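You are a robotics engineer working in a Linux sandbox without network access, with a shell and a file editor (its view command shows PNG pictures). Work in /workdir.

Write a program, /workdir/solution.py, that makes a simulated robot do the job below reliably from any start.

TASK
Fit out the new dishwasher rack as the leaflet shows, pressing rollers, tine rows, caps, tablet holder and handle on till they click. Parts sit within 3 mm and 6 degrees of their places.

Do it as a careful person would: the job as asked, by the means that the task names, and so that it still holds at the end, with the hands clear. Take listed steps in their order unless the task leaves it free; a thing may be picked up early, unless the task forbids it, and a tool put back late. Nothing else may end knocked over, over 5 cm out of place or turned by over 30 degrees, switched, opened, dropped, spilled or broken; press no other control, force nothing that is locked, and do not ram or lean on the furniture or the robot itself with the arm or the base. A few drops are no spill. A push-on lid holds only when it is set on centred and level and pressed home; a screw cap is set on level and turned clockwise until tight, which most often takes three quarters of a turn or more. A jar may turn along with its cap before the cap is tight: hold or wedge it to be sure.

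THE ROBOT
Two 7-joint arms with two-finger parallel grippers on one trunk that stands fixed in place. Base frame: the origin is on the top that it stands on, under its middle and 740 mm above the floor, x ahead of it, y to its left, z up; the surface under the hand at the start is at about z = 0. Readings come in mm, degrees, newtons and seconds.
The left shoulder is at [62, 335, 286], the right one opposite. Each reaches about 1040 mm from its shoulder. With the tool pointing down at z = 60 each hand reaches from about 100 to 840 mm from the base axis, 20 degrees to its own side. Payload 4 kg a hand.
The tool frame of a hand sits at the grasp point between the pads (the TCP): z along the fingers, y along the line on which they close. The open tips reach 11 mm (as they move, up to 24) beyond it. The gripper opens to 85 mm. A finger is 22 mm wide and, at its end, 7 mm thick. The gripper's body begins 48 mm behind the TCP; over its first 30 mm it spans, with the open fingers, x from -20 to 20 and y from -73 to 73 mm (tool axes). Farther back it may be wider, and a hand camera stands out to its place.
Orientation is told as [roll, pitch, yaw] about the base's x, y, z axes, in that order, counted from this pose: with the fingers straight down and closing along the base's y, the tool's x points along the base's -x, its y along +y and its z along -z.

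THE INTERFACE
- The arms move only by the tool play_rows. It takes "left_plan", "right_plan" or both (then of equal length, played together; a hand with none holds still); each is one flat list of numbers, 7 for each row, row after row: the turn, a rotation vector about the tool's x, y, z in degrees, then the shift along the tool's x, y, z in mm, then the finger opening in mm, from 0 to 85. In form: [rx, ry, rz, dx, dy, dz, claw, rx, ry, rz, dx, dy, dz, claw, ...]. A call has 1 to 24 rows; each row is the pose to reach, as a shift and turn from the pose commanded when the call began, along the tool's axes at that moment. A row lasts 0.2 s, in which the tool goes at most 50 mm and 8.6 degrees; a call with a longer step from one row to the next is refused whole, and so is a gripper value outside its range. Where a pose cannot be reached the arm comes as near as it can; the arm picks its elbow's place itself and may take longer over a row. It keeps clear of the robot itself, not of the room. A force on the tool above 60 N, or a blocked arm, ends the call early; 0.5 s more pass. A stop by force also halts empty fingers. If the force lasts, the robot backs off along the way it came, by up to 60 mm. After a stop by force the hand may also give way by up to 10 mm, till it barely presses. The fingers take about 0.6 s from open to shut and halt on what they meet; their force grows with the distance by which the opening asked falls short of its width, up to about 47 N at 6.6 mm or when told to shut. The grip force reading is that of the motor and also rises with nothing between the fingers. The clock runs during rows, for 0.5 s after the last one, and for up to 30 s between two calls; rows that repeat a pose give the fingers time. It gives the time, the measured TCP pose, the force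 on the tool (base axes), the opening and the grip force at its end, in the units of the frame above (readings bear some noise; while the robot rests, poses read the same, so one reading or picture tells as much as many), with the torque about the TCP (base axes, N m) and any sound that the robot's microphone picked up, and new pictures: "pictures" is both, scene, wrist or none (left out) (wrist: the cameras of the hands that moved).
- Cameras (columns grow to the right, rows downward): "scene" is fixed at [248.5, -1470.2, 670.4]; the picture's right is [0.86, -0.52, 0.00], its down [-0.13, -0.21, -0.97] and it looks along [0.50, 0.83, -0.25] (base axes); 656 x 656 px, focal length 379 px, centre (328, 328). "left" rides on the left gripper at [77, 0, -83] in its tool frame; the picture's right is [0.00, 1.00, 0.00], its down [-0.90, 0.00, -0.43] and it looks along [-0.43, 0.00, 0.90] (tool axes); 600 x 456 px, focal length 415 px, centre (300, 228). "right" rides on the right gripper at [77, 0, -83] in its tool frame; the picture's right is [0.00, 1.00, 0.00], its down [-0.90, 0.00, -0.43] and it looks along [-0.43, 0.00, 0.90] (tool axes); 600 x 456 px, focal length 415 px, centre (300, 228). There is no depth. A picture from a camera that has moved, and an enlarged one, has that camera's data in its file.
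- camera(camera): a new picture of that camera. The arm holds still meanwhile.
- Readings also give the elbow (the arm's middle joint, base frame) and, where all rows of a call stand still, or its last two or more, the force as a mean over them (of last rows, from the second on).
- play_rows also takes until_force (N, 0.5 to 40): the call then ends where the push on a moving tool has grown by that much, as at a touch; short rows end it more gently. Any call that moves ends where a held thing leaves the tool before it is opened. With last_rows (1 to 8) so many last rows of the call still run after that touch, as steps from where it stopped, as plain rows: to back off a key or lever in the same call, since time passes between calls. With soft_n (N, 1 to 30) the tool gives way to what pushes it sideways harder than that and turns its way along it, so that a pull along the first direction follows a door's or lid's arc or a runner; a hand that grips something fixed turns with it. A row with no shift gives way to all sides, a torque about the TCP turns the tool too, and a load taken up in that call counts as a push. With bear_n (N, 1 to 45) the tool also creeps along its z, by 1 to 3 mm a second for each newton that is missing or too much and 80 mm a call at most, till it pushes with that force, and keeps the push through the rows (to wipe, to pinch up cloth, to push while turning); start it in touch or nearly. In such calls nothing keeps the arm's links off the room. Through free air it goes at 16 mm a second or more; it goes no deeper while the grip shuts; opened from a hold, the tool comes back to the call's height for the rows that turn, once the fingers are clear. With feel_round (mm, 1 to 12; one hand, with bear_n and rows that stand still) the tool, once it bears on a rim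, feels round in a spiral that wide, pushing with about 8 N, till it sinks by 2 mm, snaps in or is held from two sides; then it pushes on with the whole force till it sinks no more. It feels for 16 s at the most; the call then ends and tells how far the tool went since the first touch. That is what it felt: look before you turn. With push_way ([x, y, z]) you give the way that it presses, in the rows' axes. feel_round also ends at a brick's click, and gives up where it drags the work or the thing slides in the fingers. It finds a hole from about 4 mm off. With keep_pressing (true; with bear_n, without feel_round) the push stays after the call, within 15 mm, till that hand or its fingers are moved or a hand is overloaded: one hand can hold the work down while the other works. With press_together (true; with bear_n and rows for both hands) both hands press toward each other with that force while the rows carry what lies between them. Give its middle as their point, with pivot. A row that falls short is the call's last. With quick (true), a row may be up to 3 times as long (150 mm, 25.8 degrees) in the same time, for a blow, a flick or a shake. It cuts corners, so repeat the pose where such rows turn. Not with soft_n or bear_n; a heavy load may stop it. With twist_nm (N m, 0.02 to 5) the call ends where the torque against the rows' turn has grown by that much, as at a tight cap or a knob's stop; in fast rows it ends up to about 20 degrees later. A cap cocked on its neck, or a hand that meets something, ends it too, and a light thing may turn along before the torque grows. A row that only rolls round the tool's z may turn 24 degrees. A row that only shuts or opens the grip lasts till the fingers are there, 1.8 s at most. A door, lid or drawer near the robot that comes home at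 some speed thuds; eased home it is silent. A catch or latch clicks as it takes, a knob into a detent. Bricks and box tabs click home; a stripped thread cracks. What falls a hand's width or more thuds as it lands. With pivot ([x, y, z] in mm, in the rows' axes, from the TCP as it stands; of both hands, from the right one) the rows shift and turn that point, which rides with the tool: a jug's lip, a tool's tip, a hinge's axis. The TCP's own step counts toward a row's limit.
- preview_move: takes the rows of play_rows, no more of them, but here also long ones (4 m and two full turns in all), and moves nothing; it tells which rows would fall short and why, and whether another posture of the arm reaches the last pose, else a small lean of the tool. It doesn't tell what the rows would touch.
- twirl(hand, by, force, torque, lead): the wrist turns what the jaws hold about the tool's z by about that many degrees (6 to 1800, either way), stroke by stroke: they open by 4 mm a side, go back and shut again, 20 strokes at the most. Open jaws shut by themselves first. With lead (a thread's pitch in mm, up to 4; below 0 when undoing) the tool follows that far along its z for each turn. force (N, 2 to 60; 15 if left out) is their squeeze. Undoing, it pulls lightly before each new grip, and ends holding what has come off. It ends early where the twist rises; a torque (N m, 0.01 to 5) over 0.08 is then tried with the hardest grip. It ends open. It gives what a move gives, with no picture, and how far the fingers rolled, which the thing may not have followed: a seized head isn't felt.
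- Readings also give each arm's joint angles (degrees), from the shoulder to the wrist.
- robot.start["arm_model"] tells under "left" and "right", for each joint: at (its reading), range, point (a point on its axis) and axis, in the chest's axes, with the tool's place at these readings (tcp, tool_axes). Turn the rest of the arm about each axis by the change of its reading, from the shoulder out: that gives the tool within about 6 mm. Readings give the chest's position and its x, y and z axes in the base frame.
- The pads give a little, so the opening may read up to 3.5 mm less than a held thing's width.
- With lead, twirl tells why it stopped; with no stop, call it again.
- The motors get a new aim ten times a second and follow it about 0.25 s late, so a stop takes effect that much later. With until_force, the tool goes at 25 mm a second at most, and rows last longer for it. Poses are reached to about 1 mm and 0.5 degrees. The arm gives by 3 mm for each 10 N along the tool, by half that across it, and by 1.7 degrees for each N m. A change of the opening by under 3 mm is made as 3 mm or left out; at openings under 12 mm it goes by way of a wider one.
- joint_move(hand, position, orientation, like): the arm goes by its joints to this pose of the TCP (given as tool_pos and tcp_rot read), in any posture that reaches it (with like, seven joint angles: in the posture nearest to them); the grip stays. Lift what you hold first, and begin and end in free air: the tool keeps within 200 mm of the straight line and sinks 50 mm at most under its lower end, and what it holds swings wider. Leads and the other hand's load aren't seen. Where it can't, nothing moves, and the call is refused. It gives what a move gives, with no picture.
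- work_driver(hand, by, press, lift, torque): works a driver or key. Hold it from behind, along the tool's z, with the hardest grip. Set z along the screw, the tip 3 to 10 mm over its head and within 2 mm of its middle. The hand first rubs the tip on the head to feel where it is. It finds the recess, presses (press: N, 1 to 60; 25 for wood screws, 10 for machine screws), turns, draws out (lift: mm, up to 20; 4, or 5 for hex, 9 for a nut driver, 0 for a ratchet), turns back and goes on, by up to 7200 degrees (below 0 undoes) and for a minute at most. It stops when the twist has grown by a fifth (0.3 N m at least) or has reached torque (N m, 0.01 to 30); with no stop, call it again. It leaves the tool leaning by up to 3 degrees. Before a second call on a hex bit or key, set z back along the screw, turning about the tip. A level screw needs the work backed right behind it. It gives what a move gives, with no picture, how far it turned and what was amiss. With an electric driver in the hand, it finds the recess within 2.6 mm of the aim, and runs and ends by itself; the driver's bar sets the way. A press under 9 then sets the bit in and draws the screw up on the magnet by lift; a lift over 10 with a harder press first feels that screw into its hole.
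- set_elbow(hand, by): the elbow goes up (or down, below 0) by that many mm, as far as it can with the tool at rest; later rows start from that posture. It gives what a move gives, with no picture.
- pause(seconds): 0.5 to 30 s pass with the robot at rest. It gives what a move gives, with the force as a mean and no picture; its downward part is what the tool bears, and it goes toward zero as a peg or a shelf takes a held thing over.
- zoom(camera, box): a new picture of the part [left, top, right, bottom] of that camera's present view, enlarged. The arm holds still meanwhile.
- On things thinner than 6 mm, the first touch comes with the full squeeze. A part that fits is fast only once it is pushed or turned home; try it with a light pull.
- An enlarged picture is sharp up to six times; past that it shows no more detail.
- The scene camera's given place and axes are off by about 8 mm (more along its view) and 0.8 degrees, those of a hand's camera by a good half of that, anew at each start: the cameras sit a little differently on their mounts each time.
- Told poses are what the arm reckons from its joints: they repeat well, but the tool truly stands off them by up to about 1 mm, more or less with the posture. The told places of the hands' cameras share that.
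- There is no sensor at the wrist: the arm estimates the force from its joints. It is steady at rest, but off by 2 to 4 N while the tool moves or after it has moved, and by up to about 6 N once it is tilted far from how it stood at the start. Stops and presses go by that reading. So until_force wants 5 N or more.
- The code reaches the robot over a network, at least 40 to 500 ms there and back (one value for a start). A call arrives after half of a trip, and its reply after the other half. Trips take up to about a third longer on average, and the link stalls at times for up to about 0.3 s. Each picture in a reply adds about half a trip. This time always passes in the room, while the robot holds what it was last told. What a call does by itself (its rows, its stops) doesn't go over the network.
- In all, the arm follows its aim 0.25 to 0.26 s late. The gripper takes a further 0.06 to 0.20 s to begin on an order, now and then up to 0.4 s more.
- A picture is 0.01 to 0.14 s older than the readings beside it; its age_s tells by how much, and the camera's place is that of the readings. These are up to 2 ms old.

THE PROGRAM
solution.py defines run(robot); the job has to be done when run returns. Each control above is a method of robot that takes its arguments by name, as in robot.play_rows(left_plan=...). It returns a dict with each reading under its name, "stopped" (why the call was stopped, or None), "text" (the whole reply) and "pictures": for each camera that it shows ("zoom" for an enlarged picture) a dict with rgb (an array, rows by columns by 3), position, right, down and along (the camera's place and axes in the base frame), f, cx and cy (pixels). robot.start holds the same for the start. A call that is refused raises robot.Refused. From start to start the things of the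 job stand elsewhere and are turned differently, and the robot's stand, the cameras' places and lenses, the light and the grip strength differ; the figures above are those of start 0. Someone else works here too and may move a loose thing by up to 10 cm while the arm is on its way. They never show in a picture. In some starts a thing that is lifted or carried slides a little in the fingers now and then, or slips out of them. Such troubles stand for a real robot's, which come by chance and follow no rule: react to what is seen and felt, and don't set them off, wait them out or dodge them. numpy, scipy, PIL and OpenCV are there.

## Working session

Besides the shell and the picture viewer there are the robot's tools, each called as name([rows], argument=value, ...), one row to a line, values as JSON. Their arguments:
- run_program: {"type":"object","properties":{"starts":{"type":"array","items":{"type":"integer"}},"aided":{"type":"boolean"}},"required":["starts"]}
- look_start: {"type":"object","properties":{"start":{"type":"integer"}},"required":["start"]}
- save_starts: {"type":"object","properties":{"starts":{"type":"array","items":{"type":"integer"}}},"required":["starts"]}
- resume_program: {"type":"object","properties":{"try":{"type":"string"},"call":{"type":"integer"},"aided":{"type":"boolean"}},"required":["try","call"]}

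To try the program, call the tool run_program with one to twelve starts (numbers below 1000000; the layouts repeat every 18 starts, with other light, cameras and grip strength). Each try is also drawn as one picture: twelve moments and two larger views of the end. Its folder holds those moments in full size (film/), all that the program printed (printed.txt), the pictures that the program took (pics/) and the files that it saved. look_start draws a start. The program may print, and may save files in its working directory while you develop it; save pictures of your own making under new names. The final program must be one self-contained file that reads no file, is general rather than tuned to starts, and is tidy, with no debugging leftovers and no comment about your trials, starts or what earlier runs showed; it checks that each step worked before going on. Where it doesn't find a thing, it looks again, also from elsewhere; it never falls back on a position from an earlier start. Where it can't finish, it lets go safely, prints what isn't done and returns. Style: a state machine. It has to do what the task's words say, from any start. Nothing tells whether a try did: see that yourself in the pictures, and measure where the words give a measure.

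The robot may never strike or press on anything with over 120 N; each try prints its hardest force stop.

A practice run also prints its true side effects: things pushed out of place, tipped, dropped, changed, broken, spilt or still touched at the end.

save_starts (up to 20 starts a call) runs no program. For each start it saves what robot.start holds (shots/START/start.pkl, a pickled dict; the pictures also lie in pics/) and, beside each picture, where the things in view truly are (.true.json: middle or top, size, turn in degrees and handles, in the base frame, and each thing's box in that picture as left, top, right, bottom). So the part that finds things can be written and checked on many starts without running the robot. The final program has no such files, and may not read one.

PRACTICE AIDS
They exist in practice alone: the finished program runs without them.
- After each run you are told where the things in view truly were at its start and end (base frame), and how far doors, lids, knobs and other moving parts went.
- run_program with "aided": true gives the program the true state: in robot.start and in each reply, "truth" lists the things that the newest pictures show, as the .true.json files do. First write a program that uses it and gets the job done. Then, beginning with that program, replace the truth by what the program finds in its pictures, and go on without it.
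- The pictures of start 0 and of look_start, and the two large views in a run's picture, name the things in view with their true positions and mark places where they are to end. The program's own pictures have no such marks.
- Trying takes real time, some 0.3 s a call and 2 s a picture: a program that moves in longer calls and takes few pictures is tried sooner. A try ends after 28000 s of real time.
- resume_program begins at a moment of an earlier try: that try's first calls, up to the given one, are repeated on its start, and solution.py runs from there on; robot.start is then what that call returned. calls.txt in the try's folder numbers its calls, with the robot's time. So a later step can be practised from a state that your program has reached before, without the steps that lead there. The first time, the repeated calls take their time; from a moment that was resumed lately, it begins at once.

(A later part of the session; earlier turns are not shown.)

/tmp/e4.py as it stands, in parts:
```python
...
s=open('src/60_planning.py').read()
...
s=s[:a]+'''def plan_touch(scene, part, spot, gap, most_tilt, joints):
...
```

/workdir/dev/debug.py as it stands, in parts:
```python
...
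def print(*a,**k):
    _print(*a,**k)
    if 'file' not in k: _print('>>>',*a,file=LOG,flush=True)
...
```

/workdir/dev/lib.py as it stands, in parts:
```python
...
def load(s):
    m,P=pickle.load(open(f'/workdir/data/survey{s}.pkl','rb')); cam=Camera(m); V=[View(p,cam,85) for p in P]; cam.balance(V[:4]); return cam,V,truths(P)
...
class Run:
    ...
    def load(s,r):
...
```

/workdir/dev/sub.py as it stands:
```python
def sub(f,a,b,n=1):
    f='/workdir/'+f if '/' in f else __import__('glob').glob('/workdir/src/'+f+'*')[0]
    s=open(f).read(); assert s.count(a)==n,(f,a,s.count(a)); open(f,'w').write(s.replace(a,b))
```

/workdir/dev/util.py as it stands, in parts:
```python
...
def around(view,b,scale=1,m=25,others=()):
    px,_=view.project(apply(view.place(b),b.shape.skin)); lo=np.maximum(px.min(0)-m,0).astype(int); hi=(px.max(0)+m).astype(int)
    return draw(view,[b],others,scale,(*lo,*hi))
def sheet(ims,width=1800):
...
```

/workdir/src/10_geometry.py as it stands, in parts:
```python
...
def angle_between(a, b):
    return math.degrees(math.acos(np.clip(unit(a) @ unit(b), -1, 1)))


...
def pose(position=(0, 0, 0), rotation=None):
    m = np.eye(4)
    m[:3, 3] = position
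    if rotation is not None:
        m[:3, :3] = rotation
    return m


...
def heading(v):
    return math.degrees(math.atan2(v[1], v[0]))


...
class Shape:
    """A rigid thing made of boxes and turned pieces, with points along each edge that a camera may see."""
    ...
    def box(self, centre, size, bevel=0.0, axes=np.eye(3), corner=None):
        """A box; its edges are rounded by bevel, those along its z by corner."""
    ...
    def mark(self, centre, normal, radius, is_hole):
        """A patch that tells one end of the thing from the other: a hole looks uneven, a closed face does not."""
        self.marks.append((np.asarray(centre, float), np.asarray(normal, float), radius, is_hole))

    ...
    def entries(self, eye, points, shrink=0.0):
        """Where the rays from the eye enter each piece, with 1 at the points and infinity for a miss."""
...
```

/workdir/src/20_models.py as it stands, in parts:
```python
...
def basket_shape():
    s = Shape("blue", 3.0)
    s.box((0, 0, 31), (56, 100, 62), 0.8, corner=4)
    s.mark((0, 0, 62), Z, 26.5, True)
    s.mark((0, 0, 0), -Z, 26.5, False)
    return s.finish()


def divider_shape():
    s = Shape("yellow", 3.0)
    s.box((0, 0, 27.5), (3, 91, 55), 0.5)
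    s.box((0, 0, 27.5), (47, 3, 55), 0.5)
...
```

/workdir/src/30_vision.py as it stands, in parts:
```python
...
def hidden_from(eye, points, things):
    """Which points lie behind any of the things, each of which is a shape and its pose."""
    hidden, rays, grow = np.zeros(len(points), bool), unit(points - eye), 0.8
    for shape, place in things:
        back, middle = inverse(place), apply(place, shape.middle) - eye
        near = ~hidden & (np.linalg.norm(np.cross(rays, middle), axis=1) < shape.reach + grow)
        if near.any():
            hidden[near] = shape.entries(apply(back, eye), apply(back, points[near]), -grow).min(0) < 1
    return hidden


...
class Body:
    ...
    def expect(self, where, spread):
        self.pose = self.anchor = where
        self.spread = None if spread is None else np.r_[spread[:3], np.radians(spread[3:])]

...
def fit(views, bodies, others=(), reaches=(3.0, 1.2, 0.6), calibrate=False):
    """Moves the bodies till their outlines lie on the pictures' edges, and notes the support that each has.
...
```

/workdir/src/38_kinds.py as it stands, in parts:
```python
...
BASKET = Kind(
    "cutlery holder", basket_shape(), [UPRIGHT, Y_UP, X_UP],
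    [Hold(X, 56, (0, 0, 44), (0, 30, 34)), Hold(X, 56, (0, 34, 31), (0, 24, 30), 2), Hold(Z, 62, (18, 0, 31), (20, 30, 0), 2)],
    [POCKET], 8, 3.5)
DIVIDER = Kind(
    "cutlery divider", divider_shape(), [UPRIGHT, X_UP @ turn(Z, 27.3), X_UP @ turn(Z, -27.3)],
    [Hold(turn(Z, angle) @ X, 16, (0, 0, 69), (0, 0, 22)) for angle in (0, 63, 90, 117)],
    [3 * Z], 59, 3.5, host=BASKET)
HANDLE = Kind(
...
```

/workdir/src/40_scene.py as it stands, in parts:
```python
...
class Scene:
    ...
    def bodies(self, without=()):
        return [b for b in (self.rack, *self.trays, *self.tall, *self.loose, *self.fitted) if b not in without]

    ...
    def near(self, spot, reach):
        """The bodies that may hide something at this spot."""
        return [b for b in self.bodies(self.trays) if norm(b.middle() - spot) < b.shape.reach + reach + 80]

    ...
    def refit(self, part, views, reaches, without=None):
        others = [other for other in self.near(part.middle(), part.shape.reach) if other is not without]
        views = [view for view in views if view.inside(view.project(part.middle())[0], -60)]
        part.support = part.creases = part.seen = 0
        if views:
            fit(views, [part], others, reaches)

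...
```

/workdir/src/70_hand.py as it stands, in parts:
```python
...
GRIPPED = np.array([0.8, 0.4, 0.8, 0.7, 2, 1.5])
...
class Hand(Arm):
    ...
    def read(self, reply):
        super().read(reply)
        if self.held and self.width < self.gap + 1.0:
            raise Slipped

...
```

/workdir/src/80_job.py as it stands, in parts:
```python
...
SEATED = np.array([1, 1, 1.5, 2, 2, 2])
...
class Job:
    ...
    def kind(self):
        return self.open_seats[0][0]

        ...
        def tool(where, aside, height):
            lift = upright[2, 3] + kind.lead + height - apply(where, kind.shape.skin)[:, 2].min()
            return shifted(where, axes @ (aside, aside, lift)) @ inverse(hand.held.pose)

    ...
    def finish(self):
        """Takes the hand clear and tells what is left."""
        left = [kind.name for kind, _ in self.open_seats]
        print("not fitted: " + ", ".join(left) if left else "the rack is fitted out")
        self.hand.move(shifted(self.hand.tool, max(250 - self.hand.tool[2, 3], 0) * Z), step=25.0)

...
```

View /tmp/s.png

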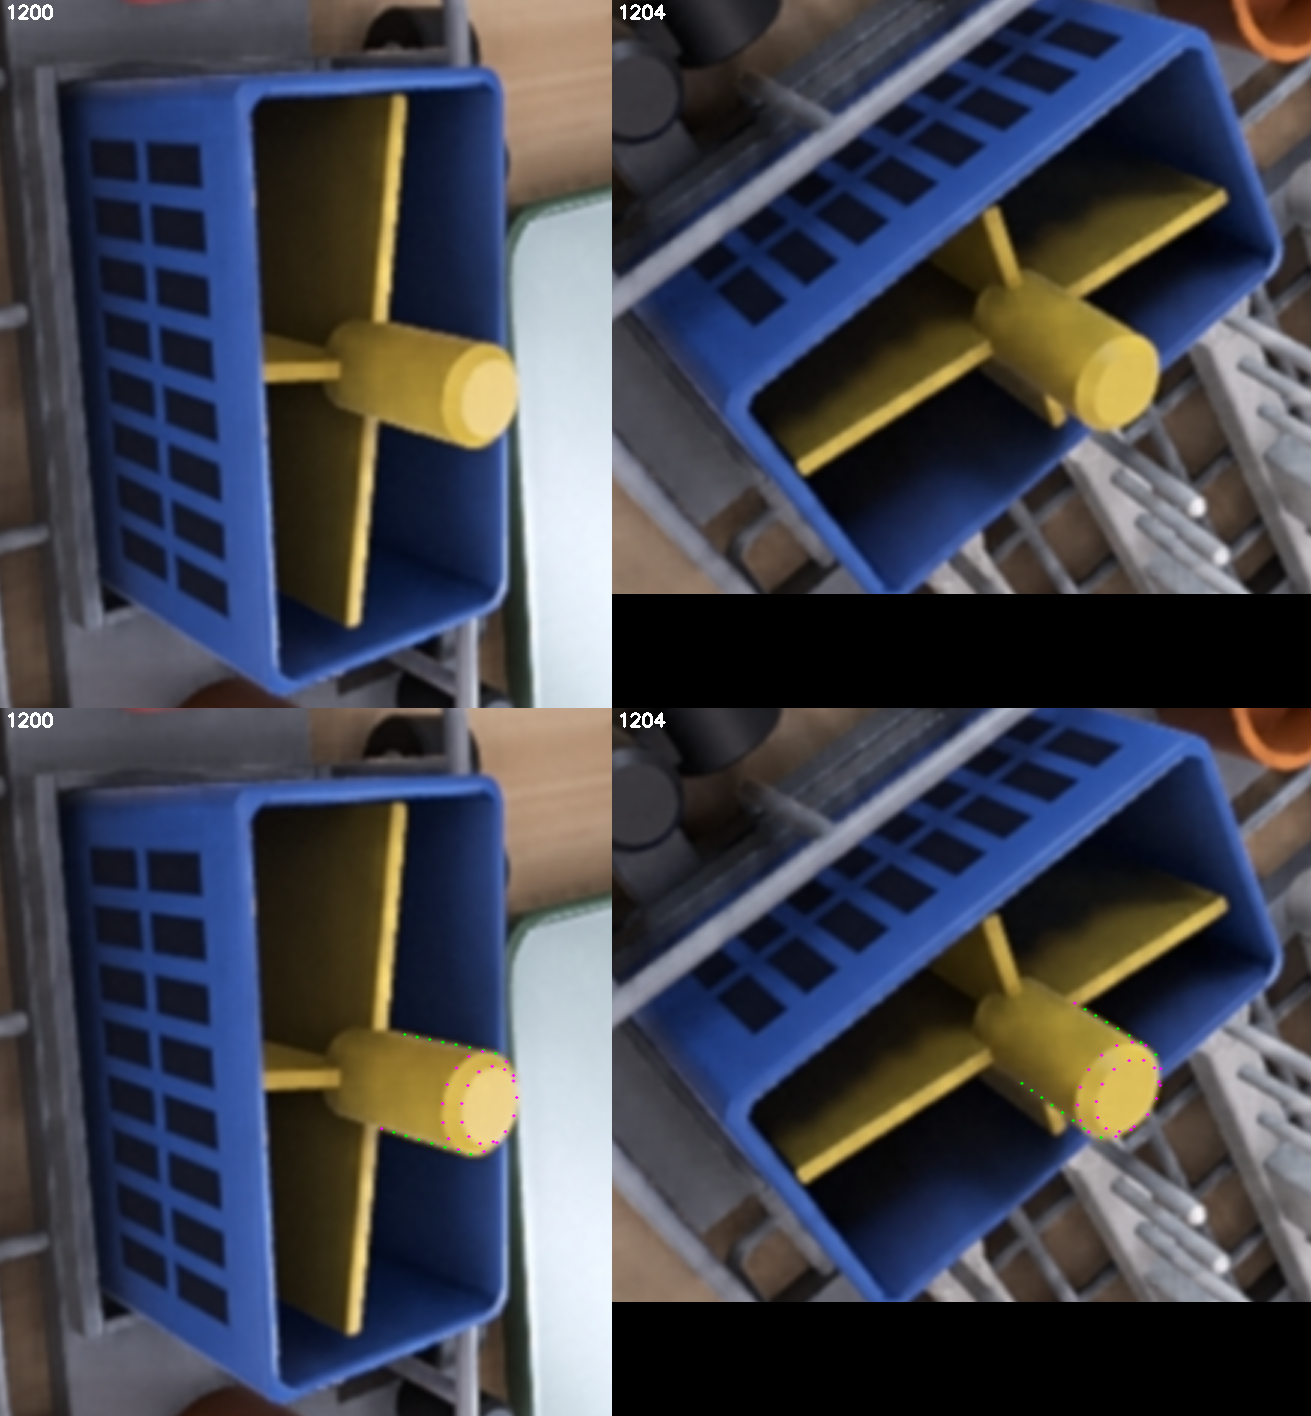

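```bash
cd /workdir && cat src/40_scene.py src/70_hand.py; sed -n 95,266p src/10_geometry.py
```

```text
# ---------------------------------------------------------------- keeping track of the parts

LOOSE = np.array([6, 6, 3, 8, 8, 10])
AT_REST = np.array([3, 3, 0.2, 0.1, 0.1, 5])
NUDGED = np.array([3, 3, 0.5, 0.15, 0.15, 1.5])
PLAY = np.array([1, 1, 0.1, 0.05, 0.05, 0.7])
SURE, LIKELY, FAINT, GONE = 0.66, 0.6, 0.45, 0.33
PLENTY, MOVED = 120, 115.0


class Scene:
    """What is known of the bench: the large things, the loose parts and the parts that are fitted."""

    def __init__(self, rack, trays, leaflet):
        self.rack, self.trays = rack, trays
        self.tall = [Body("robot", ROBOT_FEET, np.eye(4))] + ([leaflet] if leaflet else [])
        self.loose, self.fitted, self.ruled_out = [], [], []

    def bodies(self, without=()):
        return [b for b in (self.rack, *self.trays, *self.tall, *self.loose, *self.fitted) if b not in without]

    def in_rack(self, spot, margins=(0, 0)):
        return bool((np.abs(apply(inverse(self.rack.pose), spot)[:2]) < np.add((126, 100), margins)).all())

    def is_in_the_way(self, part):
        """Whether a loose part lies on the rack or so near it that it may block a seat."""
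        return self.in_rack(part.middle(), (60, 20))

    def floor(self, spot):
        """The height of the surface on which something at this spot would rest."""
        if self.in_rack(spot):
            return 9.0
        inside = [(np.abs(apply(inverse(tray.pose), spot)[:2]) < TRAY_SIZE / 2).all() for tray in self.trays]
        return TRAY_FLOOR if any(inside) else 0.0

    def near(self, spot, reach):
        """The bodies that may hide something at this spot."""
        return [b for b in self.bodies(self.trays) if norm(b.middle() - spot) < b.shape.reach + reach + 80]

    def showing(self, part, views):
        """Those of the views that show most of a part."""
        return [view for view in views if view.shows(part, self.near(part.middle(), 0)) > 0.7]

    def refit(self, part, views, reaches, without=None):
        others = [other for other in self.near(part.middle(), part.shape.reach) if other is not without]
        views = [view for view in views if view.inside(view.project(part.middle())[0], -60)]
        part.support = part.creases = part.seen = 0
        if views:
            fit(views, [part], others, reaches)

    def evidence(self, kind, view):
        """How well each pixel suits a kind's colour. The rack would pass for white, so on it only what is paler counts."""
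        suits = view.suits(kind.shape.colour)
        bare = view.covered([self.rack]) & ~view.covered(self.fitted + view.foreground) & (view.suits("grey") > 0.5)
        if kind is ROW and bare.any():
            paleness = np.log(view.rgb + 8) @ np.array([4, 0, -3], np.float32)
            paler = suits * ramp(paleness - np.median(paleness[bare]), 0.15, 0.4)
            return np.where(view.covered([self.rack], 3), cv2.morphologyEx(paler, cv2.MORPH_OPEN, disc(2)), suits)
        return suits

    def guesses(self, kind, view, evidence, box):
        """The resting poses whose silhouettes match the evidence within a box of the picture best."""
        shape, centre = kind.shape, box[:2] + (box[2:] - 1) / 2
        spot = view.on_level(centre, shape.middle[2] * 0.7)
        cell = max(shape.reach / 45, 0.6) * view.f / view.project(spot)[1]
        half = int(1.15 * shape.reach / max(shape.reach / 45, 0.6)) + 9
        size = np.ceil(box[2:] / cell / 2).astype(int) + half
        warp = np.column_stack([np.eye(2) / cell, size - centre / cell])
        patch = cv2.warpAffine(cv2.GaussianBlur(evidence, (0, 0), 0.4 * cell), warp, tuple(2 * size + 1))
        peaks = []
        for rest in kind.rests:
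            for yaw in kind.yaws(rest, 7.5 if shape.reach > 40 else 12):
                where = kind.resting(rest, yaw, spot * [1, 1, 0])
                middle = apply(where, shape.middle)
                hulls = view.project(apply(where, shape.corners))[0] - view.project(middle)[0]
                stencil = silhouette(hulls / cell + half, (2 * half + 1,) * 2)
                _, best, _, at = cv2.minMaxLoc(match_outline(patch, stencil, 3.0))
                pixel = centre + (np.array(at) + half - size) * cell
                floor = self.floor(view.on_level(pixel, middle[2]))
                peaks.append((best, shifted(where, view.on_level(pixel, middle[2] + floor) - middle)))
        peaks.sort(key=lambda peak: -peak[0])
        chosen = []
        for score, where in peaks:
            alike = any(kind.same_turn(where, other) < 20 and apart(where, other)[0] < shape.reach / 2 for other in chosen)
            if len(chosen) < 4 and not alike and score > max(0.25, 0.75 * peaks[0][0]):
                chosen.append(where)
        return chosen

    def guesses_round(self, part, views):
        """Resting poses for whatever of a part's colour the views show about its place."""
        poses = []
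        for view in views:
            alike = [other for other in self.loose + self.fitted if other.kind is part.kind]
            evidence = np.where(view.covered(alike + view.foreground, 2), np.float32(0.25), self.evidence(part.kind, view))
            pixel, depth = view.project(part.middle())
            half = max(8, 0.45 * part.shape.reach) * view.f / depth
            poses += self.guesses(part.kind, view, evidence, np.r_[pixel - half, 2 * half, 2 * half])[:2]
        return poses

    def discover(self, kind, views):
        """Adds the parts of a kind that the views plainly show and that are not known yet; gives back doubtful finds."""
        doubtful = []
        for view in views:
            suits = self.evidence(kind, view)
            rows, columns = np.mgrid[:view.size[1], :view.size[0]]
            spots = view.on_level(np.dstack([columns, rows]), 10.0)
            pixel_area = (view.project(spots)[1] / view.f) ** 2
            known = [b for b in self.loose + self.fitted if b.kind is kind] + self.tall + view.foreground
            blind = view.covered(known, 1.5 + view.f / 300) | ~on_bench(spots)
            tried = np.zeros_like(blind)
            for _ in range(14):
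                solid = ((suits > 0.5) & ~blind & ~tried).astype(np.uint8)
                count, labels, boxes, _ = cv2.connectedComponentsWithStats(cv2.morphologyEx(solid, cv2.MORPH_CLOSE, np.ones((3, 3))))
                areas = np.bincount(labels.ravel(), pixel_area.ravel(), count) / kind.area
                areas[0] = 0
                areas[areas > 12] = 0
                if areas.max() < 0.3:
                    break
                blob = int(areas.argmax())
                evidence = np.where(blind, np.float32(0.25), suits)
                best = self.identify(kind, self.guesses(kind, view, evidence, boxes[blob, :4]), views)
                if best and best.support > SURE and self.showing(best, views) and not self.overlaps(best):
                    best.is_sure = True
                    self.loose.append(best)
                    blind |= view.covered([best], 1.5 + view.f / 300)
                else:
                    doubtful += [best] if best and best.support > FAINT else []
                    tried |= labels == blob
        return doubtful

    def identify(self, kind, poses, views, hint=np.zeros(3)):
        """The part, fitted from one of these poses or turned end for end, that suits the views best.

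        The hint is the direction in which its top is thought to point.
        """
        def tried(where):
            part = Body(kind, kind.shape, where, LOOSE)
            self.refit(part, views, (5, 2.5, 1.2))
            likely = 0.1 * hint @ part.pose[:3, 2] if hint.any() else -kind.topples * (part.pose[2, 2] < -0.7)
            return merit(part, views, self.near(part.middle(), 0)) + likely, part

        options = [tried(where) for where in poses]
        for _ in range(2):
            options += [tried(kind.end_for_end(part.pose)) for _, part in options[len(options) - len(poses):]]
        return max(options, key=lambda option: option[0], default=(0, None))[1]

    def level(self, part, views):
        """Refines a part's pose, and takes it to be at rest on the floor if the views bear that out."""
        part.expect(part.pose, LOOSE)
        self.refit(part, views, (1.2, 0.6))
        level = part.kind.nearest_rest(part.pose)[1]
        sink = apply(level, part.shape.skin)[:, 2].min() - self.floor(part.middle())
        if part.kind.same_turn(level, part.pose) < 10 and abs(sink) < 2.5:
            rested = Body(part.kind, part.shape, shifted(level, -sink * Z), AT_REST)
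            self.refit(rested, views, (1.2, 0.6), part)
            if rested.support > part.support - (0.1 if sink < 0 else 0.04):
                part.pose, part.support = rested.pose, rested.support

    def overlaps(self, part):
        others = [other for other in self.near(part.middle(), 0) if other is not part]
        return any((other.distance(part.skin()) < -1.5).mean() > 0.1 for other in others)

    def missing(self, kind):
        return len(kind.seats) - sum(part.kind is kind for part in self.loose + self.fitted)

    def update(self, views, spared=None):
        """Refits the things that the views show, forgets parts that are gone, and looks for any that may have moved."""
        showing, unseen = [view for view in views if view.shows(self.rack, self.tall) > 0.35], []
        if showing:
            self.follow_rack(showing)
        for part in [part for part in self.loose if part is not spared]:
            showing = self.showing(part, views)
            if showing:
                part.expect(part.pose, LOOSE)
                self.refit(part, showing, (3, 1.2))
                if part.support < (GONE if part.is_sure else FAINT) or self.overlaps(part):
                    self.loose.remove(part)
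                part.is_sure = part.support > (FAINT if part.is_sure else SURE)
            else:
                unseen.append(part)
        doubtful = [part for part in self.loose if not part.is_sure]
        self.loose = [part for part in self.loose if part.is_sure]
        for kind in LEAFLET_ORDER:
            known, elsewhere = len(self.loose), [part for part in unseen if part.kind is kind]
            doubtful += self.discover(kind, views) if self.missing(kind) > 0 or elsewhere else []
            for new in sorted(self.loose[known:], key=lambda part: part.support):
                if self.missing(kind) < 0:
                    moved = [part for part in self.loose if part in elsewhere and norm(part.middle() - new.middle()) < MOVED]
                    self.loose.remove(min(moved, key=lambda part: norm(part.middle() - new.middle()), default=new))
        for part in sorted(doubtful, key=lambda part: -part.support):
            is_new = all(other.kind is not part.kind or norm(other.middle() - part.middle()) > 20 for other in self.ruled_out)
            if is_new and self.missing(part.kind) > 0 and not self.overlaps(part):
                self.loose.append(part)

    def follow_rack(self, views, reaches=(4, 1.5, 0.6), others=()):
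        """Refits the rack, with the fitted parts on it. Its grid repeats, so after a jump its place is in doubt."""
        def tried(where, spread, reaches):
            rack = Body("rack", RACK, standing(where), spread)
            fit(views, [rack], [*self.tall, *self.loose, *self.fitted, *others], reaches)
            return rack

        best = tried(self.rack.pose, NUDGED, reaches)
        if best.support < SURE and best.seen > PLENTY:
            steps = itertools.product((-18, 0, 18), (-18, 0, 18), [0], [0], [0], np.radians([-5, 0, 5]))
            farther = max((tried(nudged(self.rack.pose, np.array(step)), STANDING, (10, 4)) for step in steps),
                          key=lambda rack: rack.support * min(rack.seen, PLENTY))
            farther = tried(farther.pose, NUDGED, (4, 1.5, 0.6))
            best = farther if farther.support > max(best.support + 0.1, LIKELY) and farther.seen > PLENTY else best
        if best.support < FAINT and best.seen > PLENTY or apart(best.pose, self.rack.pose)[0] > 6:
            self.rack.is_sure = False
        if best.support > FAINT:
            self.move_rack(best.pose)

    def find_rack_again(self, views):
        """Finds the rack anywhere in the views, turned about as it was."""
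        yaw = heading(self.rack.pose[:3, 0] @ BENCH_AXES)
        rack = find_rack(views, self.tall, yaw + np.arange(-40, 41, 4))
        if rack.support > GONE:
            self.move_rack(standing(rack.pose))
        self.rack.is_sure = True
        self.follow_rack(views)

    def follow_part(self, part, views):
        """Refits a part that sits on the rack with some play."""
        part.expect(part.pose, PLAY)
        self.refit(part, views, (2, 0.6))
        if part.support > FAINT:
            part.seat = inverse(self.rack.pose) @ part.pose
        self.move_rack(self.rack.pose)

    def move_rack(self, where):
        self.rack.pose = where
        for part in self.fitted:
            part.pose = where @ part.seat


# ---------------------------------------------------------------- moving about and looking

CLEARANCE, HEADROOM = 20.0, 102.0
LONGEST_LEG = np.array([45, 45, 45, 45, 50, 45, 100])
GRIPPED = np.array([0.8, 0.4, 0.8, 0.7, 2, 1.5])
SLID = np.array([4, 0.5, 4, 3, 12, 6])


class Stuck(Exception):
    """The job cannot go on."""


class Slipped(Exception):
    """The part has left the fingers."""


class Blocked(Exception):
    """The hand or the arm has met something on its way."""


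class Hand(Arm):
    """The left arm with its camera. It keeps clear of what the scene knows, and may hold a part."""

    def __init__(self, robot):
        self.scene, self.held, self.aims = None, None, []
        super().__init__(robot, "left")
        self.camera = Camera(inverse(self.tool) @ picture_pose(robot.start["pictures"]["left"]))

    def read(self, reply):
        super().read(reply)
        if self.held and self.width < self.gap + 1.0:
            raise Slipped

    def picture(self):
        return View(self.robot.camera(camera="left")["pictures"]["left"], self.camera, self.width, self.held)

    def has_slid(self, view, hold):
        """Measures how the part sits in the fingers, and tells whether that has changed.

        Gloss and shade can hide some of a part, and much of a cap, so its colour where none should be counts most.
        """
        held, before, others = self.held, self.held.anchor, self.scene.near(self.tool[:3, 3], 0)
        if view.shows(held, others) < 0.4 * view.shows(held, ()):
            held.support = FAINT
            return False

        def tried(where, spread, reaches):
            held.expect(where, spread)
            fit([view], [held], others, reaches)
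            return merit(held, [view], others), copy.copy(held)

        steady, starts = tried(before, GRIPPED, (1.5, 0.6))[1], [before]
        if steady.support < FAINT:
            pivot, down = apply(before, hold.middle), -self.tool[2, :3] * [1, 0, 1]
            starts += [pose(pivot + sunk * down, turn(Y, angle)) @ pose(-pivot) @ before
                       for sunk in (-7, 0, 7, 14) for angle in range(-96, 97, 16)]
        moved = max((tried(where, SLID, (6, 3, 1.2, 0.6)) for where in starts), key=lambda found: found[0])[1]
        scale = view.f / view.project(apply(view.tool, steady.middle()))[1]
        beyond = view.covered([moved]) & ~view.covered([steady, view.foreground[0]], 0.7 * scale)
        area = view.suits(held.shape.colour)[beyond].sum() / scale ** 2
        gain = 0.1 if area > 10 else 1.0 if held.kind is CAP else 0.18
        slid = moved.support > max(steady.support + gain, FAINT) and moved.support * moved.seen > 0.9 * steady.support * steady.seen
        best = moved if slid else steady
        held.support, held.pose, held.anchor = best.support, best.pose, best.pose if slid else before
        return slid

    def lack(self, tools, least=0.0):
        """How much higher the hand and its load have to be, at each pose, to clear what is known and a least height."""
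        points = [PALM_POINTS[::2], finger_corners(round(self.width))]
        if self.held:
            points.append(apply(self.held.pose, self.held.shape.corners[:, ::2]).reshape(-1, 3))
        points = placed(tools, np.vstack(points).astype(np.float32))
        room = bench_terrain(self.scene.bodies(), CLEARANCE).above(points) if self.scene else points[..., 2] - LEAFLET_SIZE[1]
        return np.maximum(np.maximum(CLEARANCE - room, least - points[..., 2]).max(1), 0)

    def above(self, tool, least=0.0):
        """The pose straight above a pose, by at least so much, at which the hand is clear of things."""
        return within_reach(shifted(tool, max(least, self.lack(tool[None])[0]) * Z))

    def travel(self, target):
        """Goes by its joints to above a pose, higher than any part can stand, and gently down from there."""
        end = postures(target[None])[0][0]
        legs = 1 + int((np.abs(end - self.joints) / LONGEST_LEG).max())
        joints = np.linspace(self.joints, end, 12 * legs + 1)
        tools = np.array([self.tool, *map(tool_at, joints[1:-1]), target])
        lack, ticks = self.lack(tools, HEADROOM), np.arange(len(tools))
        lifts = lack + maximum_filter1d(lack - np.interp(ticks, ticks[::12], lack[::12]), 25)
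        way = [within_reach(shifted(tool, lift * Z)) for tool, lift in zip(tools[::12], lifts[::12])]
        if lifts[0] > 3 and not self.move(way[0]) and self.stopped:
            raise Blocked
        if not all(self.swing(tool, like) for tool, like in zip(way[1:], joints[12::12])):
            raise Blocked
        if apart(self.tool, target)[0] > 3 and not self.creep(target):
            raise Blocked

    def creep(self, *targets, step=5.0, force=TOUCH):
        """Moves slowly, and stops at a touch; tells whether it got through untouched."""
        return self.move(*targets, step=step, until_force=force)

    def look(self, spot, toward, distance, down=None, part=None):
        """A picture of a spot from about this direction and distance; down is where its lower edge should lie.

        A viewpoint that was not reached stays among the aims, and is avoided from then on.
        """
        ways = [unit(toward)] + [turn(Z, a) @ turn(Y, tilt) @ -Z for tilt in range(10, 60, 12) for a in range(0, 360, 30)]
        eyes, costs = [], []
        for way in ways:
            cost = angle_between(way, toward)
            if part:
                things = [(b.shape, b.pose) for b in self.scene.near(spot, 0) if b is not part]
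                cost += 100 * hidden_from(spot - distance * way, part.skin()[::7], things).mean()
            for roll in range(0, 360, 15):
                axes = frame_along(way) @ turn(Z, roll)
                for farther in (0, 40, 90):
                    eyes.append(pose(spot - (distance + farther) * way, axes))
                    costs.append(cost + 0.25 * farther + (0 if down is None else 0.4 * angle_between(axes[:, 1], down)))
        tools = np.array(eyes) @ inverse(self.camera.mount)
        joints, ease = postures(tools, self.scene.tall if self.scene else ())
        costs = np.array(costs) + 0.06 * np.abs(joints - self.joints).max(1) + 0.5 * np.maximum(15 - ease, 0) + 1000 * (ease < 3)
        costs += sum(60 * (np.abs(tools - aim)[:, :3] < [0.4, 0.4, 0.4, 60]).all((1, 2)) for aim in self.aims)
        order = np.argsort(costs)[:800]
        lack = self.lack(tools[order])
        best = (costs[order] + 5 * lack + 0.12 * self.lack(tools[order], HEADROOM)).argmin()
        self.aims.append(tools[order[best]])
        self.travel(shifted(self.aims[-1], lack[best] * Z))
        self.aims.pop()
        return self.picture()
    """The distance and the angle between two poses."""
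    step = difference(a, b)
    return norm(step[:3]), math.degrees(norm(step[3:]))


def heading(v):
    return math.degrees(math.atan2(v[1], v[0]))


def spaced(low, high, spacing, least=1):
    n = max(least, round((high - low) / spacing))
    return low + (np.arange(n) + 0.5) * (high - low) / n


class Shape:
    """A rigid thing made of boxes and turned pieces, with points along each edge that a camera may see."""

    def __init__(self, colour, spacing=2.0):
        self.colour, self.spacing = colour, spacing
        self.solids, self.steps, self.edges, self.marks, self.dots = [], [], [], [], []

    def add_solid(self, is_round, centre, axes, half):
        self.solids.append((is_round, centre, axes, half))
        self.steps.append(1.5 * self.spacing)

    def add_edge(self, points, tangent, face_a, face_b, radius=0.0, side=0.0):
        rows = np.zeros((len(points), 15))
        rows[:, 0:3], rows[:, 3:6], rows[:, 6:9], rows[:, 9:12] = points, tangent, face_a, face_b
        rows[:, 12:] = radius, side, len(self.solids) - 1
        self.edges.append(rows)

    def box(self, centre, size, bevel=0.0, axes=np.eye(3), corner=None):
        """A box; its edges are rounded by bevel, those along its z by corner."""
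        centre, half = np.asarray(centre, float), np.asarray(size, float) / 2
        corner = bevel if corner is None else corner
        self.add_solid(False, centre, axes, half)
        for k in range(3):
            i, j = (k + 1) % 3, (k + 2) % 3
            radius, inset = (corner, bevel) if k == 2 else (bevel, corner)
            along = spaced(inset - half[k], half[k] - inset, self.spacing)
            for si, sj in itertools.product((-1, 1), repeat=2):
                a, b = si * axes[:, i], sj * axes[:, j]
                middle = centre + a * (half[i] - radius) + b * (half[j] - radius)
                self.add_edge(middle + along[:, None] * axes[:, k], axes[:, k], a, b, radius)

    def circle(self, centre, axis, radius, face_a=(0, 1), face_b=(0, 1)):
        """A round edge; its faces' normals are given by their radial and axial parts."""
        axes = frame_along(axis)
        a = spaced(0, 2 * math.pi, self.spacing / radius, 12)
        out = np.outer(np.cos(a), axes[:, 0]) + np.outer(np.sin(a), axes[:, 1])
        faces = [f[0] * out + f[1] * axes[:, 2] for f in (face_a, face_b)]
        self.add_edge(np.asarray(centre) + radius * out, np.cross(axes[:, 2], out), *faces)

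    def rod(self, start, end, radius):
        start, end = np.asarray(start, float), np.asarray(end, float)
        length, axis = norm(end - start), unit(end - start)
        self.add_solid(True, (start + end) / 2, frame_along(axis), np.array([radius, radius, length / 2]))
        self.flanks(start, axis, 0, length, radius)

    def flanks(self, start, axis, low, high, radius):
        points = start + spaced(low, high, self.spacing, 3)[:, None] * axis
        for side in (-1, 1):
            self.add_edge(points, axis, 0, 0, radius, side)

    def post(self, foot, radius, height, chamfer=0.0, axis=Z, foot_chamfer=0.0):
        """A cylinder, with a chamfer at its head and at its foot."""
        foot = np.asarray(foot, float)
        self.add_solid(True, foot + axis * height / 2, frame_along(axis), np.array([radius, radius, height / 2]))
        self.flanks(foot, axis, foot_chamfer, height - chamfer, radius)
        for end, way, cut in ((foot, -axis, foot_chamfer), (foot + axis * height, axis, chamfer)):
            if cut:
                self.circle(end - way * cut, way, radius, (1, 0), (0.7071, 0.7071))
                self.circle(end, way, radius - cut, (0.7071, 0.7071), (0, 1))
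            else:
                self.circle(end, way, radius, (1, 0), (0, 1))

    def mark(self, centre, normal, radius, is_hole):
        """A patch that tells one end of the thing from the other: a hole looks uneven, a closed face does not."""
        self.marks.append((np.asarray(centre, float), np.asarray(normal, float), radius, is_hole))

    def dot(self, centre, normal, radius):
        """A bright disc on a dark face."""
        self.dots.append(len(self.solids))
        self.add_solid(True, np.asarray(centre, float), frame_along(normal), np.array([radius, radius, 0.2]))
        self.circle(centre, normal, radius, (0.01, 1), (0.01, -1))

    def finish(self, blocks=None):
        """Ends the building; blocks is a shape that stands for this one as an obstacle."""
        table = np.vstack(self.edges)
        self.point, self.tangent, self.face_a, self.face_b = (table[:, k:k + 3] for k in (0, 3, 6, 9))
        self.radius, self.side, self.piece = table[:, 12], table[:, 13], table[:, 14].astype(int)
        self.round, self.centre, self.axes, self.half = (np.array(v) for v in zip(*self.solids))
        self.skin = np.vstack([self.surface(k) for k in range(len(self.solids))])
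        self.corners = np.array([self.hull(k) for k in range(len(self.solids))])
        self.blocks = self.corners if blocks is None else blocks.finish().corners
        self.middle, self.size = (self.skin.min(0) + self.skin.max(0)) / 2, np.ptp(self.skin, axis=0)
        self.reach = np.linalg.norm(self.skin - self.middle, axis=1).max()
        return self

    def hull(self, k):
        """Thirty-two points that span one piece."""
        a = spaced(0, 2 * math.pi, math.pi / 8)
        ring = np.column_stack([np.cos(a), np.sin(a)])
        ring = ring if self.round[k] else np.sign(ring)
        points = np.vstack([np.column_stack([ring, np.full(16, z)]) for z in (-1, 1)])
        return (points * self.half[k]) @ self.axes[k].T + self.centre[k]

    def surface(self, k):
        """Points all over one piece."""
        half, step = self.half[k], self.steps[k]
        ticks = [np.linspace(-h, h, max(2, round(2 * h / step) + 1)) for h in half]
        if self.round[k]:
            a = spaced(0, 2 * math.pi, step / half[0], 6)
            ring = np.column_stack([np.cos(a), np.sin(a), 0 * a]) * half[0]
            points = [ring + z * Z for z in ticks[2]]
            points += [ring * r / half[0] + z * Z for r in np.arange(half[0] - step, 0, -step) for z in ticks[2][[0, -1]]]
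            points = np.vstack(points)
        else:
            points = np.stack(np.meshgrid(*ticks), -1).reshape(-1, 3)
            points = points[(np.abs(points) > half - 1e-6).any(1)]
        return points @ self.axes[k].T + self.centre[k]

    def distance(self, points):
        """How far points lie outside the shape; below zero inside."""
        local = np.abs((points[None] - self.centre[:, None]) @ self.axes)
        local[self.round, :, 0] = np.hypot(local[self.round, :, 0], local[self.round, :, 1])
        local[self.round, :, 1] = -1e3
        over = local - self.half[:, None]
        return (np.linalg.norm(np.maximum(over, 0), axis=2) + np.minimum(over.max(2), 0)).min(0)

    def room(self, points, most):
        """The distances of an array of points, as far as they are less than most."""
        near = (np.abs(points - self.middle) < self.size / 2 + most).all(-1)
        room = np.full(near.shape, float(most))
        room[near] = np.minimum(self.distance(points[near]), most)
        return room

    def entries(self, eye, points, shrink=0.0):
        """Where the rays from the eye enter each piece, with 1 at the points and infinity for a miss."""
        o = ((eye - self.centre)[:, None] @ self.axes).astype(np.float32)
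        d = (points - eye).astype(np.float32)[None] @ self.axes.astype(np.float32)
        d[np.abs(d) < 1e-6] = 1e-6
        half = (self.half[:, None] - shrink).astype(np.float32)
        middle, wide = -o / d, np.abs(half / d)
        near, far = middle - wide, middle + wide
        if self.round.any():
            ro, rd = o[self.round], d[self.round]
            a = rd[..., 0] ** 2 + rd[..., 1] ** 2
            middle = -(ro[..., 0] * rd[..., 0] + ro[..., 1] * rd[..., 1]) / a
            miss = (ro[..., 0] + middle * rd[..., 0]) ** 2 + (ro[..., 1] + middle * rd[..., 1]) ** 2
            wide = (half[self.round][..., 0] ** 2 - miss) / a
            wide = np.sign(wide) * np.sqrt(np.abs(wide))
            near[self.round, :, 0], far[self.round, :, 0] = middle - wide, middle + wide
        near = np.maximum(np.maximum(near[..., 0], near[..., 1]), near[..., 2])
        far = np.minimum(np.minimum(far[..., 0], far[..., 1]), far[..., 2])
        return np.where((near < far) & (far > 0), near, np.inf)

    def edge_points(self, eye, which=slice(None)):
        """The edge points as seen from the eye: places, outward directions, on a silhouette, on a crease."""
        point, tangent, radius = self.point[which], self.tangent[which], self.radius[which]
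        face_a, face_b, side = self.face_a[which], self.face_b[which], self.side[which]
        ray = eye - point
        across = ray - (ray * tangent).sum(1)[:, None] * tangent
        sine = np.minimum(radius / np.maximum(np.linalg.norm(across, axis=1), 1e-6), 1)[:, None]
        across = unit(across)
        out, between = np.cross(tangent, across), unit(face_a + face_b)
        out *= np.where(side != 0, side, np.where((out * between).sum(1) < 0, -1, 1))[:, None]
        sees_a, sees_b = (ray * face_a).sum(1) > radius, (ray * face_b).sum(1) > radius
        silhouette = (sees_a != sees_b) | (side != 0)
        crease = sees_a & sees_b & (radius < 1.3)
        offset = np.where(silhouette[:, None], np.sqrt(1 - sine ** 2) * out + sine * across, between)
        return point + radius[:, None] * offset, out, silhouette, crease
```

```bash
cd /workdir && cat > /tmp/e.py <<'EOF'
exec(open('dev/sub.py').read())
sub('10','''    def finish(self, blocks=None):
        """Ends the building; blocks is a shape that stands for this one as an obstacle."""''','''    def finish(self, blocks=None, shell=None):
        """Ends the building. Other shapes may stand for this one: blocks as an obstacle, and shell in hiding things."""''')
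sub('10','''        self.middle, self.size = (self.skin''','''        self.shell = self if shell is None else shell.finish()
        self.middle, self.size = (self.skin''')
sub('30','''hidden[near] = shape.entries(''','''hidden[near] = shape.shell.entries(''')
sub('20','''    s.mark((0, 0, 0), -Z, 26.5, False)
    return s.finish()''','''    s.mark((0, 0, 0), -Z, 26.5, False)
    shell = Shape("blue", 12.0)
    shell.box((0, 0, 2), (56, 100, 4))
    for side in (-1, 1):
        shell.box((side * 26.5, 0, 31), (3, 100, 62))
        shell.box((0, side * 48.5, 31), (56, 3, 62))
    return s.finish(shell=shell)''')
sub('38','''[3 * Z], 59, 3.5, host=BASKET)''','''[4 * Z], 58, 3.0, host=BASKET)''')
sub('40','''if other is not part]
        return any((other.distance''','''if other is not part and other.kind is not part.kind.host]
        return any((other.distance''')
EOF
python3 /tmp/e.py; cat dev/h4.py | head -30; cat > dev/d1.py <<'EOF'
exec(open('/workdir/dev/lib.py').read())
np.set_printoptions(precision=1,suppress=True,linewidth=200)
ims=[]
for name in sys.argv[1:]:
    run=Run(name)
    recs=[r for r in run.R if r['views'] and (r['part'] and r['part'][0]=='cutlery divider' and r['state'] in('judge','verify','align') or r['state']=='check')]
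    for r in recs:
        V,S,part,held=run.load(r)
        bk=[b for b in S.fitted if b.kind is BASKET][0]
        def yaw(p): return (heading(p[:3,0])-heading(S.rack.pose[:3,0])+90)%180-90
        out=[]
        if r['state'] in('judge','align'):
            v=V[0]; v.foreground.append(held); others=S.near(v.tool[:3,3],0)
            p0=held.pose
            for sp,re in ((GRIPPED,(1.5,.6)),(np.array([0.8,.8,.8,1,1,8]),(6,3,1.2,.6))):
                held.expect(p0,sp); fit([v],[held],others,re); out.append('%.1f s%.2f n%d'%(yaw(v.tool@held.pose),held.support,held.seen))
            if r['state']=='judge': ims.append(around(v,held,2,30,[b for b in S.bodies(S.trays)]))
        else:
            if r['state']=='check': part=[b for b in S.fitted if b.kind is DIVIDER][0]; V=V[:2]
            p0=part.pose
            for sp,re in ((SEATED,(3,1.2,.6)),(np.array([1,1,1.5,2,2,8]),(6,3,1.2,.6))):
                part.expect(p0,sp); S.refit(part,V,re); out.append('%.1f s%.2f n%d t%.1f'%(yaw(part.pose),part.support,part.seen,angle_between(part.pose[:3,2],Z)))
        print(name,r['state'],'basket %.1f'%yaw(bk.pose),out)
cv2.imwrite('/tmp/s.png',sheet(ims,1800))
EOF
python3 dev/d1.py 034_start61 034_start36 034_start45 034_start52 034_start39 034_start43 034_start60 034_start62
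```

```text
exec(open('/workdir/dev/lib.py').read())
import re
# replays has_slid on recorded in-hand pictures; prints those where old or new says slid, or support is low
for name in sys.argv[1:]:
    run=Run(name); holds=[]; n=0
    for l in open(run.dir+'/log.txt'):
        m=re.search(r'#(\d+)',l); n=int(m.group(1)) if m else n
        m=re.search(r'plan \S+ h(\d)',l)
        if m: holds.append((n,int(m.group(1))))
    cnt=0
    for prev,r in zip(run.R,run.R[1:]):
        if r['state'] in('carry','align','judge') and r['views'] and prev['held']:
            V,S,part,held=run.load(r); v=V[0]; old=held.pose
            h=Hand.__new__(Hand); h.scene=S; h.tool=v.tool; h.held=body(prev['held']); h.held.expect(h.held.pose,GRIPPED); v.foreground.append(h.held)
            before=h.held.pose; hold=held.kind.holds[[k for c,k in holds if c<=v.n][-1]]
            slid=h.has_slid(v,hold); cnt+=1
            d0,d1=difference(old,before)*DEG,difference(h.held.pose,before)*DEG
            if slid or np.abs(d0[:3]).max()>2.5 or np.abs(d0[3:]).max()>6 or h.held.support<.45:
                print(name,v.n,r['state'],held.kind.name,'old',d0[[0,2,4]].round(1),'new',slid,d1[[0,2,4]].round(1),'%.2f'%h.held.support,flush=True)
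    print(name,cnt,'views')
034_start61 align basket 0.3 ['-0.6 s0.96 n78', '-0.6 s0.96 n78']
034_start61 judge basket 0.3 ['-1.0 s0.19 n51', '-8.0 s0.56 n56']
034_start61 verify basket 0.3 ['-8.7 s0.86 n103 t0.4', '-8.8 s0.86 n103 t0.4']
034_start61 check basket -0.1 ['-8.7 s0.96 n97 t0.1', '-8.7 s0.96 n98 t0.1']
034_start36 align basket -2.0 ['-0.0 s0.97 n95', '-0.0 s0.97 n94']
034_start36 judge basket -2.0 ['-1.8 s0.67 n57', '-1.8 s0.67 n57']
034_start36 verify basket -2.0 ['-2.0 s0.88 n127 t0.4', '-2.0 s0.88 n127 t0.4']
034_start36 check basket -0.0 ['-1.9 s0.87 n98 t0.4', '-1.9 s0.87 n98 t0.4']
034_start45 align basket -0.7 ['0.1 s0.97 n91', '0.1 s0.97 n91']
034_start45 judge basket -0.7 ['-1.1 s0.59 n56', '-1.1 s0.59 n56']
034_start45 verify basket -0.7 ['-1.1 s0.92 n108 t0.2', '-1.1 s0.92 n108 t0.2']
034_start45 check basket 0.0 ['-1.1 s0.92 n107 t0.1', '-1.1 s0.93 n107 t0.1']
034_start52 align basket 1.5 ['-0.7 s0.97 n87', '-0.7 s0.97 n87']
034_start52 judge basket 1.5 ['1.1 s0.55 n50', '1.1 s0.55 n50']
034_start52 verify basket 1.5 ['1.1 s0.89 n101 t0.2', '1.1 s0.89 n101 t0.2']
034_start52 check basket 0.3 ['1.0 s0.88 n101 t0.2', '1.0 s0.88 n101 t0.2']
034_start39 align basket 0.1 ['-0.5 s0.97 n84', '-0.5 s0.97 n84']
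034_start39 judge basket 0.1 ['0.0 s0.57 n46', '0.0 s0.56 n46']
034_start39 verify basket 0.1 ['-0.2 s0.86 n105 t0.3', '-0.2 s0.86 n105 t0.3']
034_start39 check basket -0.1 ['-0.1 s0.86 n127 t0.1', '-0.1 s0.87 n127 t0.1']
034_start43 align basket 0.2 ['-0.2 s0.97 n95', '-0.2 s0.97 n96']
034_start43 judge basket 0.2 ['0.1 s0.64 n55', '-0.1 s0.48 n83']
034_start43 verify basket 0.2 ['0.1 s0.85 n123 t0.1', '0.1 s0.85 n123 t0.1']
034_start43 check basket -0.1 ['0.2 s0.97 n124 t0.2', '0.2 s0.97 n124 t0.3']
034_start60 align basket -0.8 ['-0.8 s0.96 n84', '-0.8 s0.96 n84']
034_start60 judge basket -0.8 ['-0.9 s0.73 n51', '-0.9 s0.73 n51']
034_start60 verify basket -0.8 ['-1.1 s0.93 n116 t0.1', '-1.1 s0.93 n116 t0.1']
034_start60 check basket 0.1 ['-1.0 s0.73 n115 t0.2', '-1.0 s0.73 n115 t0.1']
034_start62 align basket 0.5 ['0.4 s0.97 n99', '0.5 s0.97 n99']
034_start62 judge basket 0.5 ['0.4 s0.74 n50', '0.4 s0.74 n50']
034_start62 verify basket 0.5 ['0.2 s0.90 n126 t0.1', '0.1 s0.90 n126 t0.1']
034_start62 check basket -0.0 ['0.1 s0.78 n130 t0.0', '0.1 s0.78 n130 t0.0']
```

View /tmp/s.png

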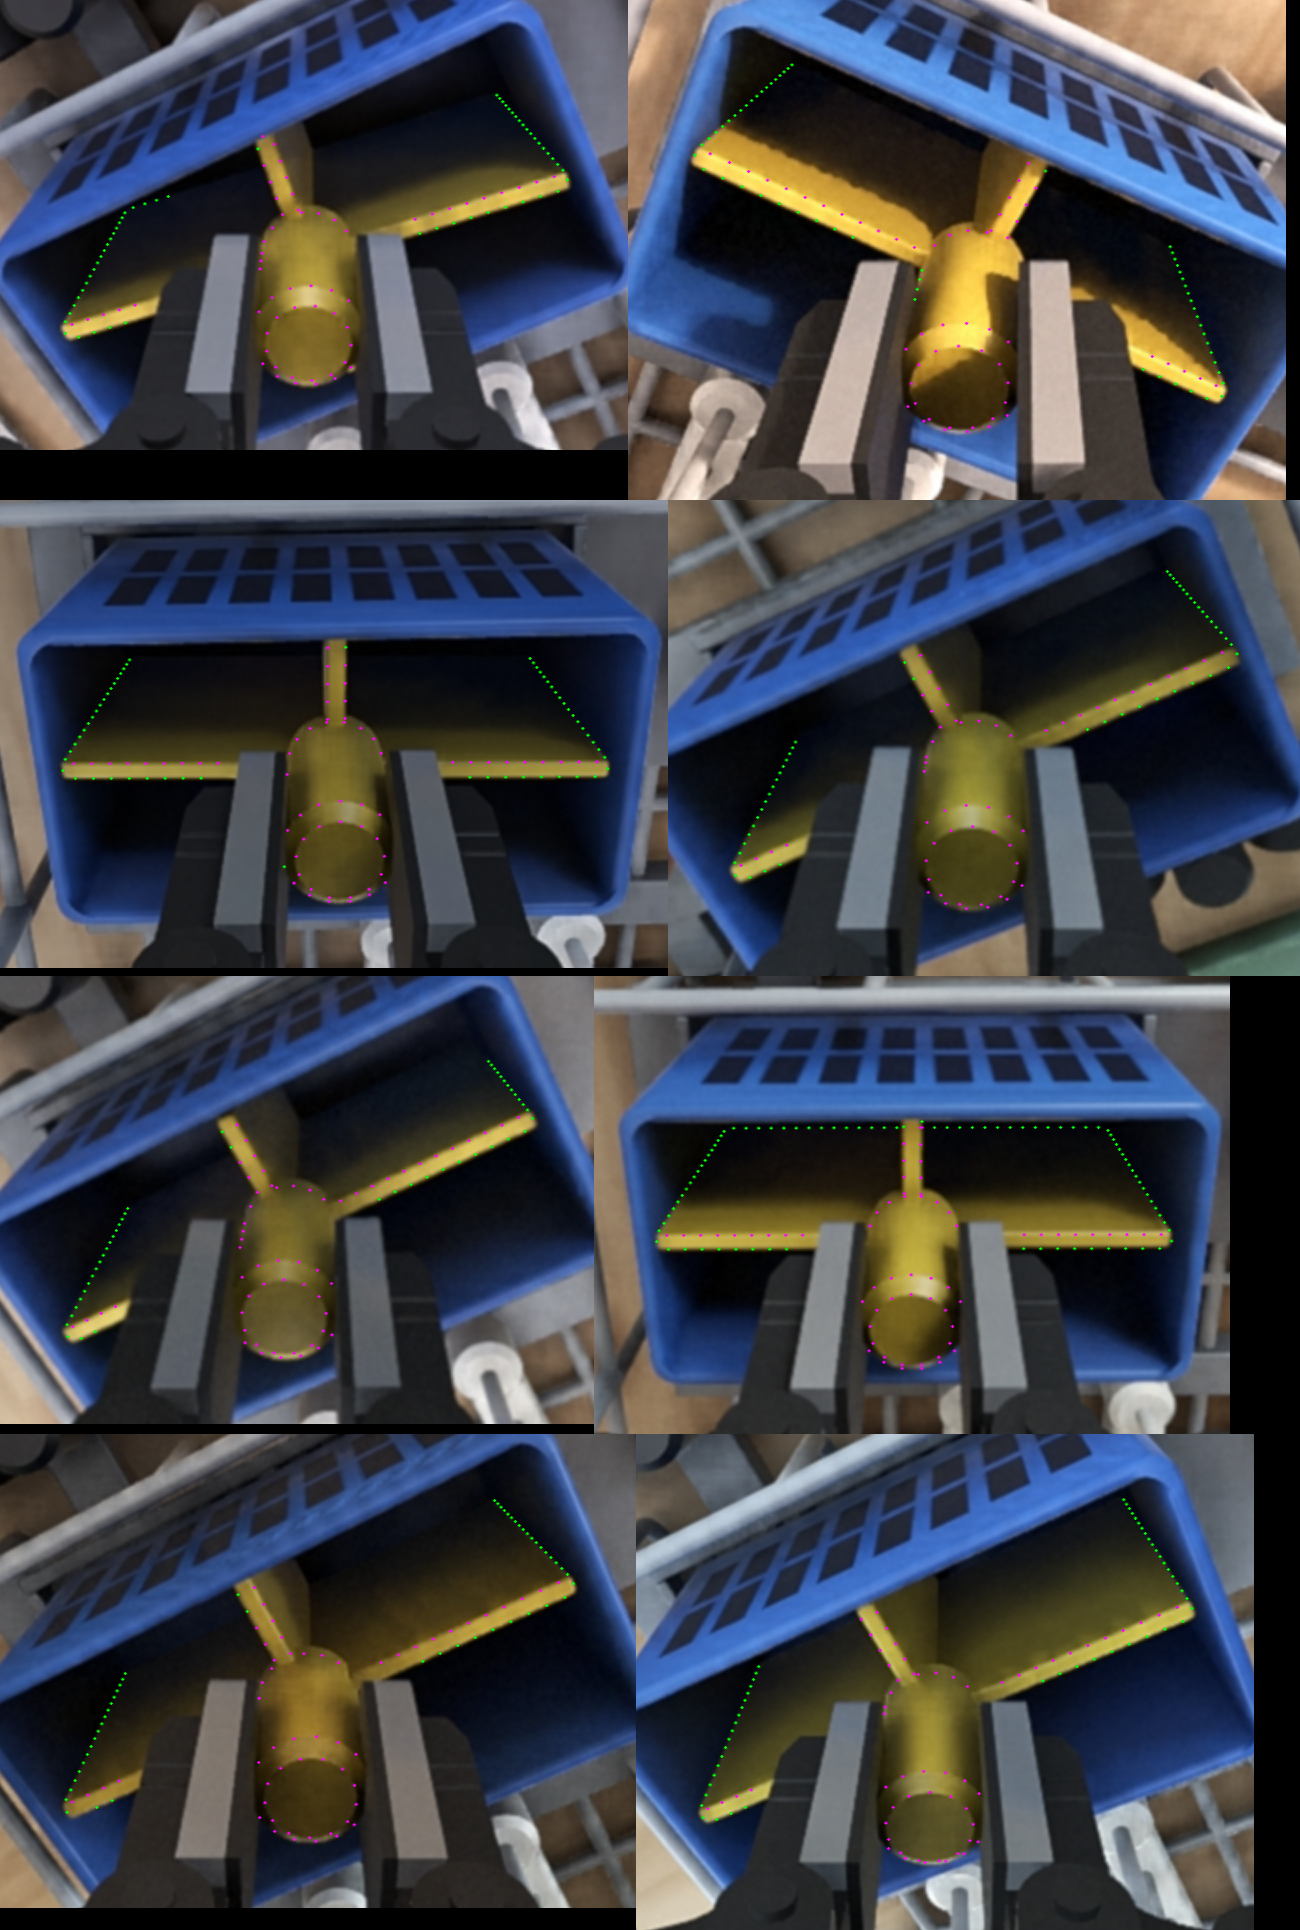

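```bash
cd /workdir && cat > dev/d2.py <<'EOF'
exec(open('/workdir/dev/lib.py').read())
np.set_printoptions(precision=1,suppress=True,linewidth=200)
ims=[]
for name in sys.argv[1:]:
    run=Run(name)
    recs=[r for r in run.R if r['views'] and r['part'] and (r['part'][0]=='cutlery divider' and r['state']=='align' or r['part'][0]=='cutlery holder' and r['state']=='verify')]
    for r in recs[-2:]:
        V,S,part,held=run.load(r)
        bk=part if r['state']=='verify' else [b for b in S.fitted if b.kind is BASKET][0]
        for v in V:
            if held: v.foreground.append(held)
            ims.append(around(v,bk,2,20,[b for b in S.bodies(S.trays) if b is not bk]+([held] if held else [])))
cv2.imwrite('/tmp/s.png',sheet(ims,1800))
EOF
python3 dev/d2.py 034_start61 034_start36 034_start52
```

```text
(no output)
```

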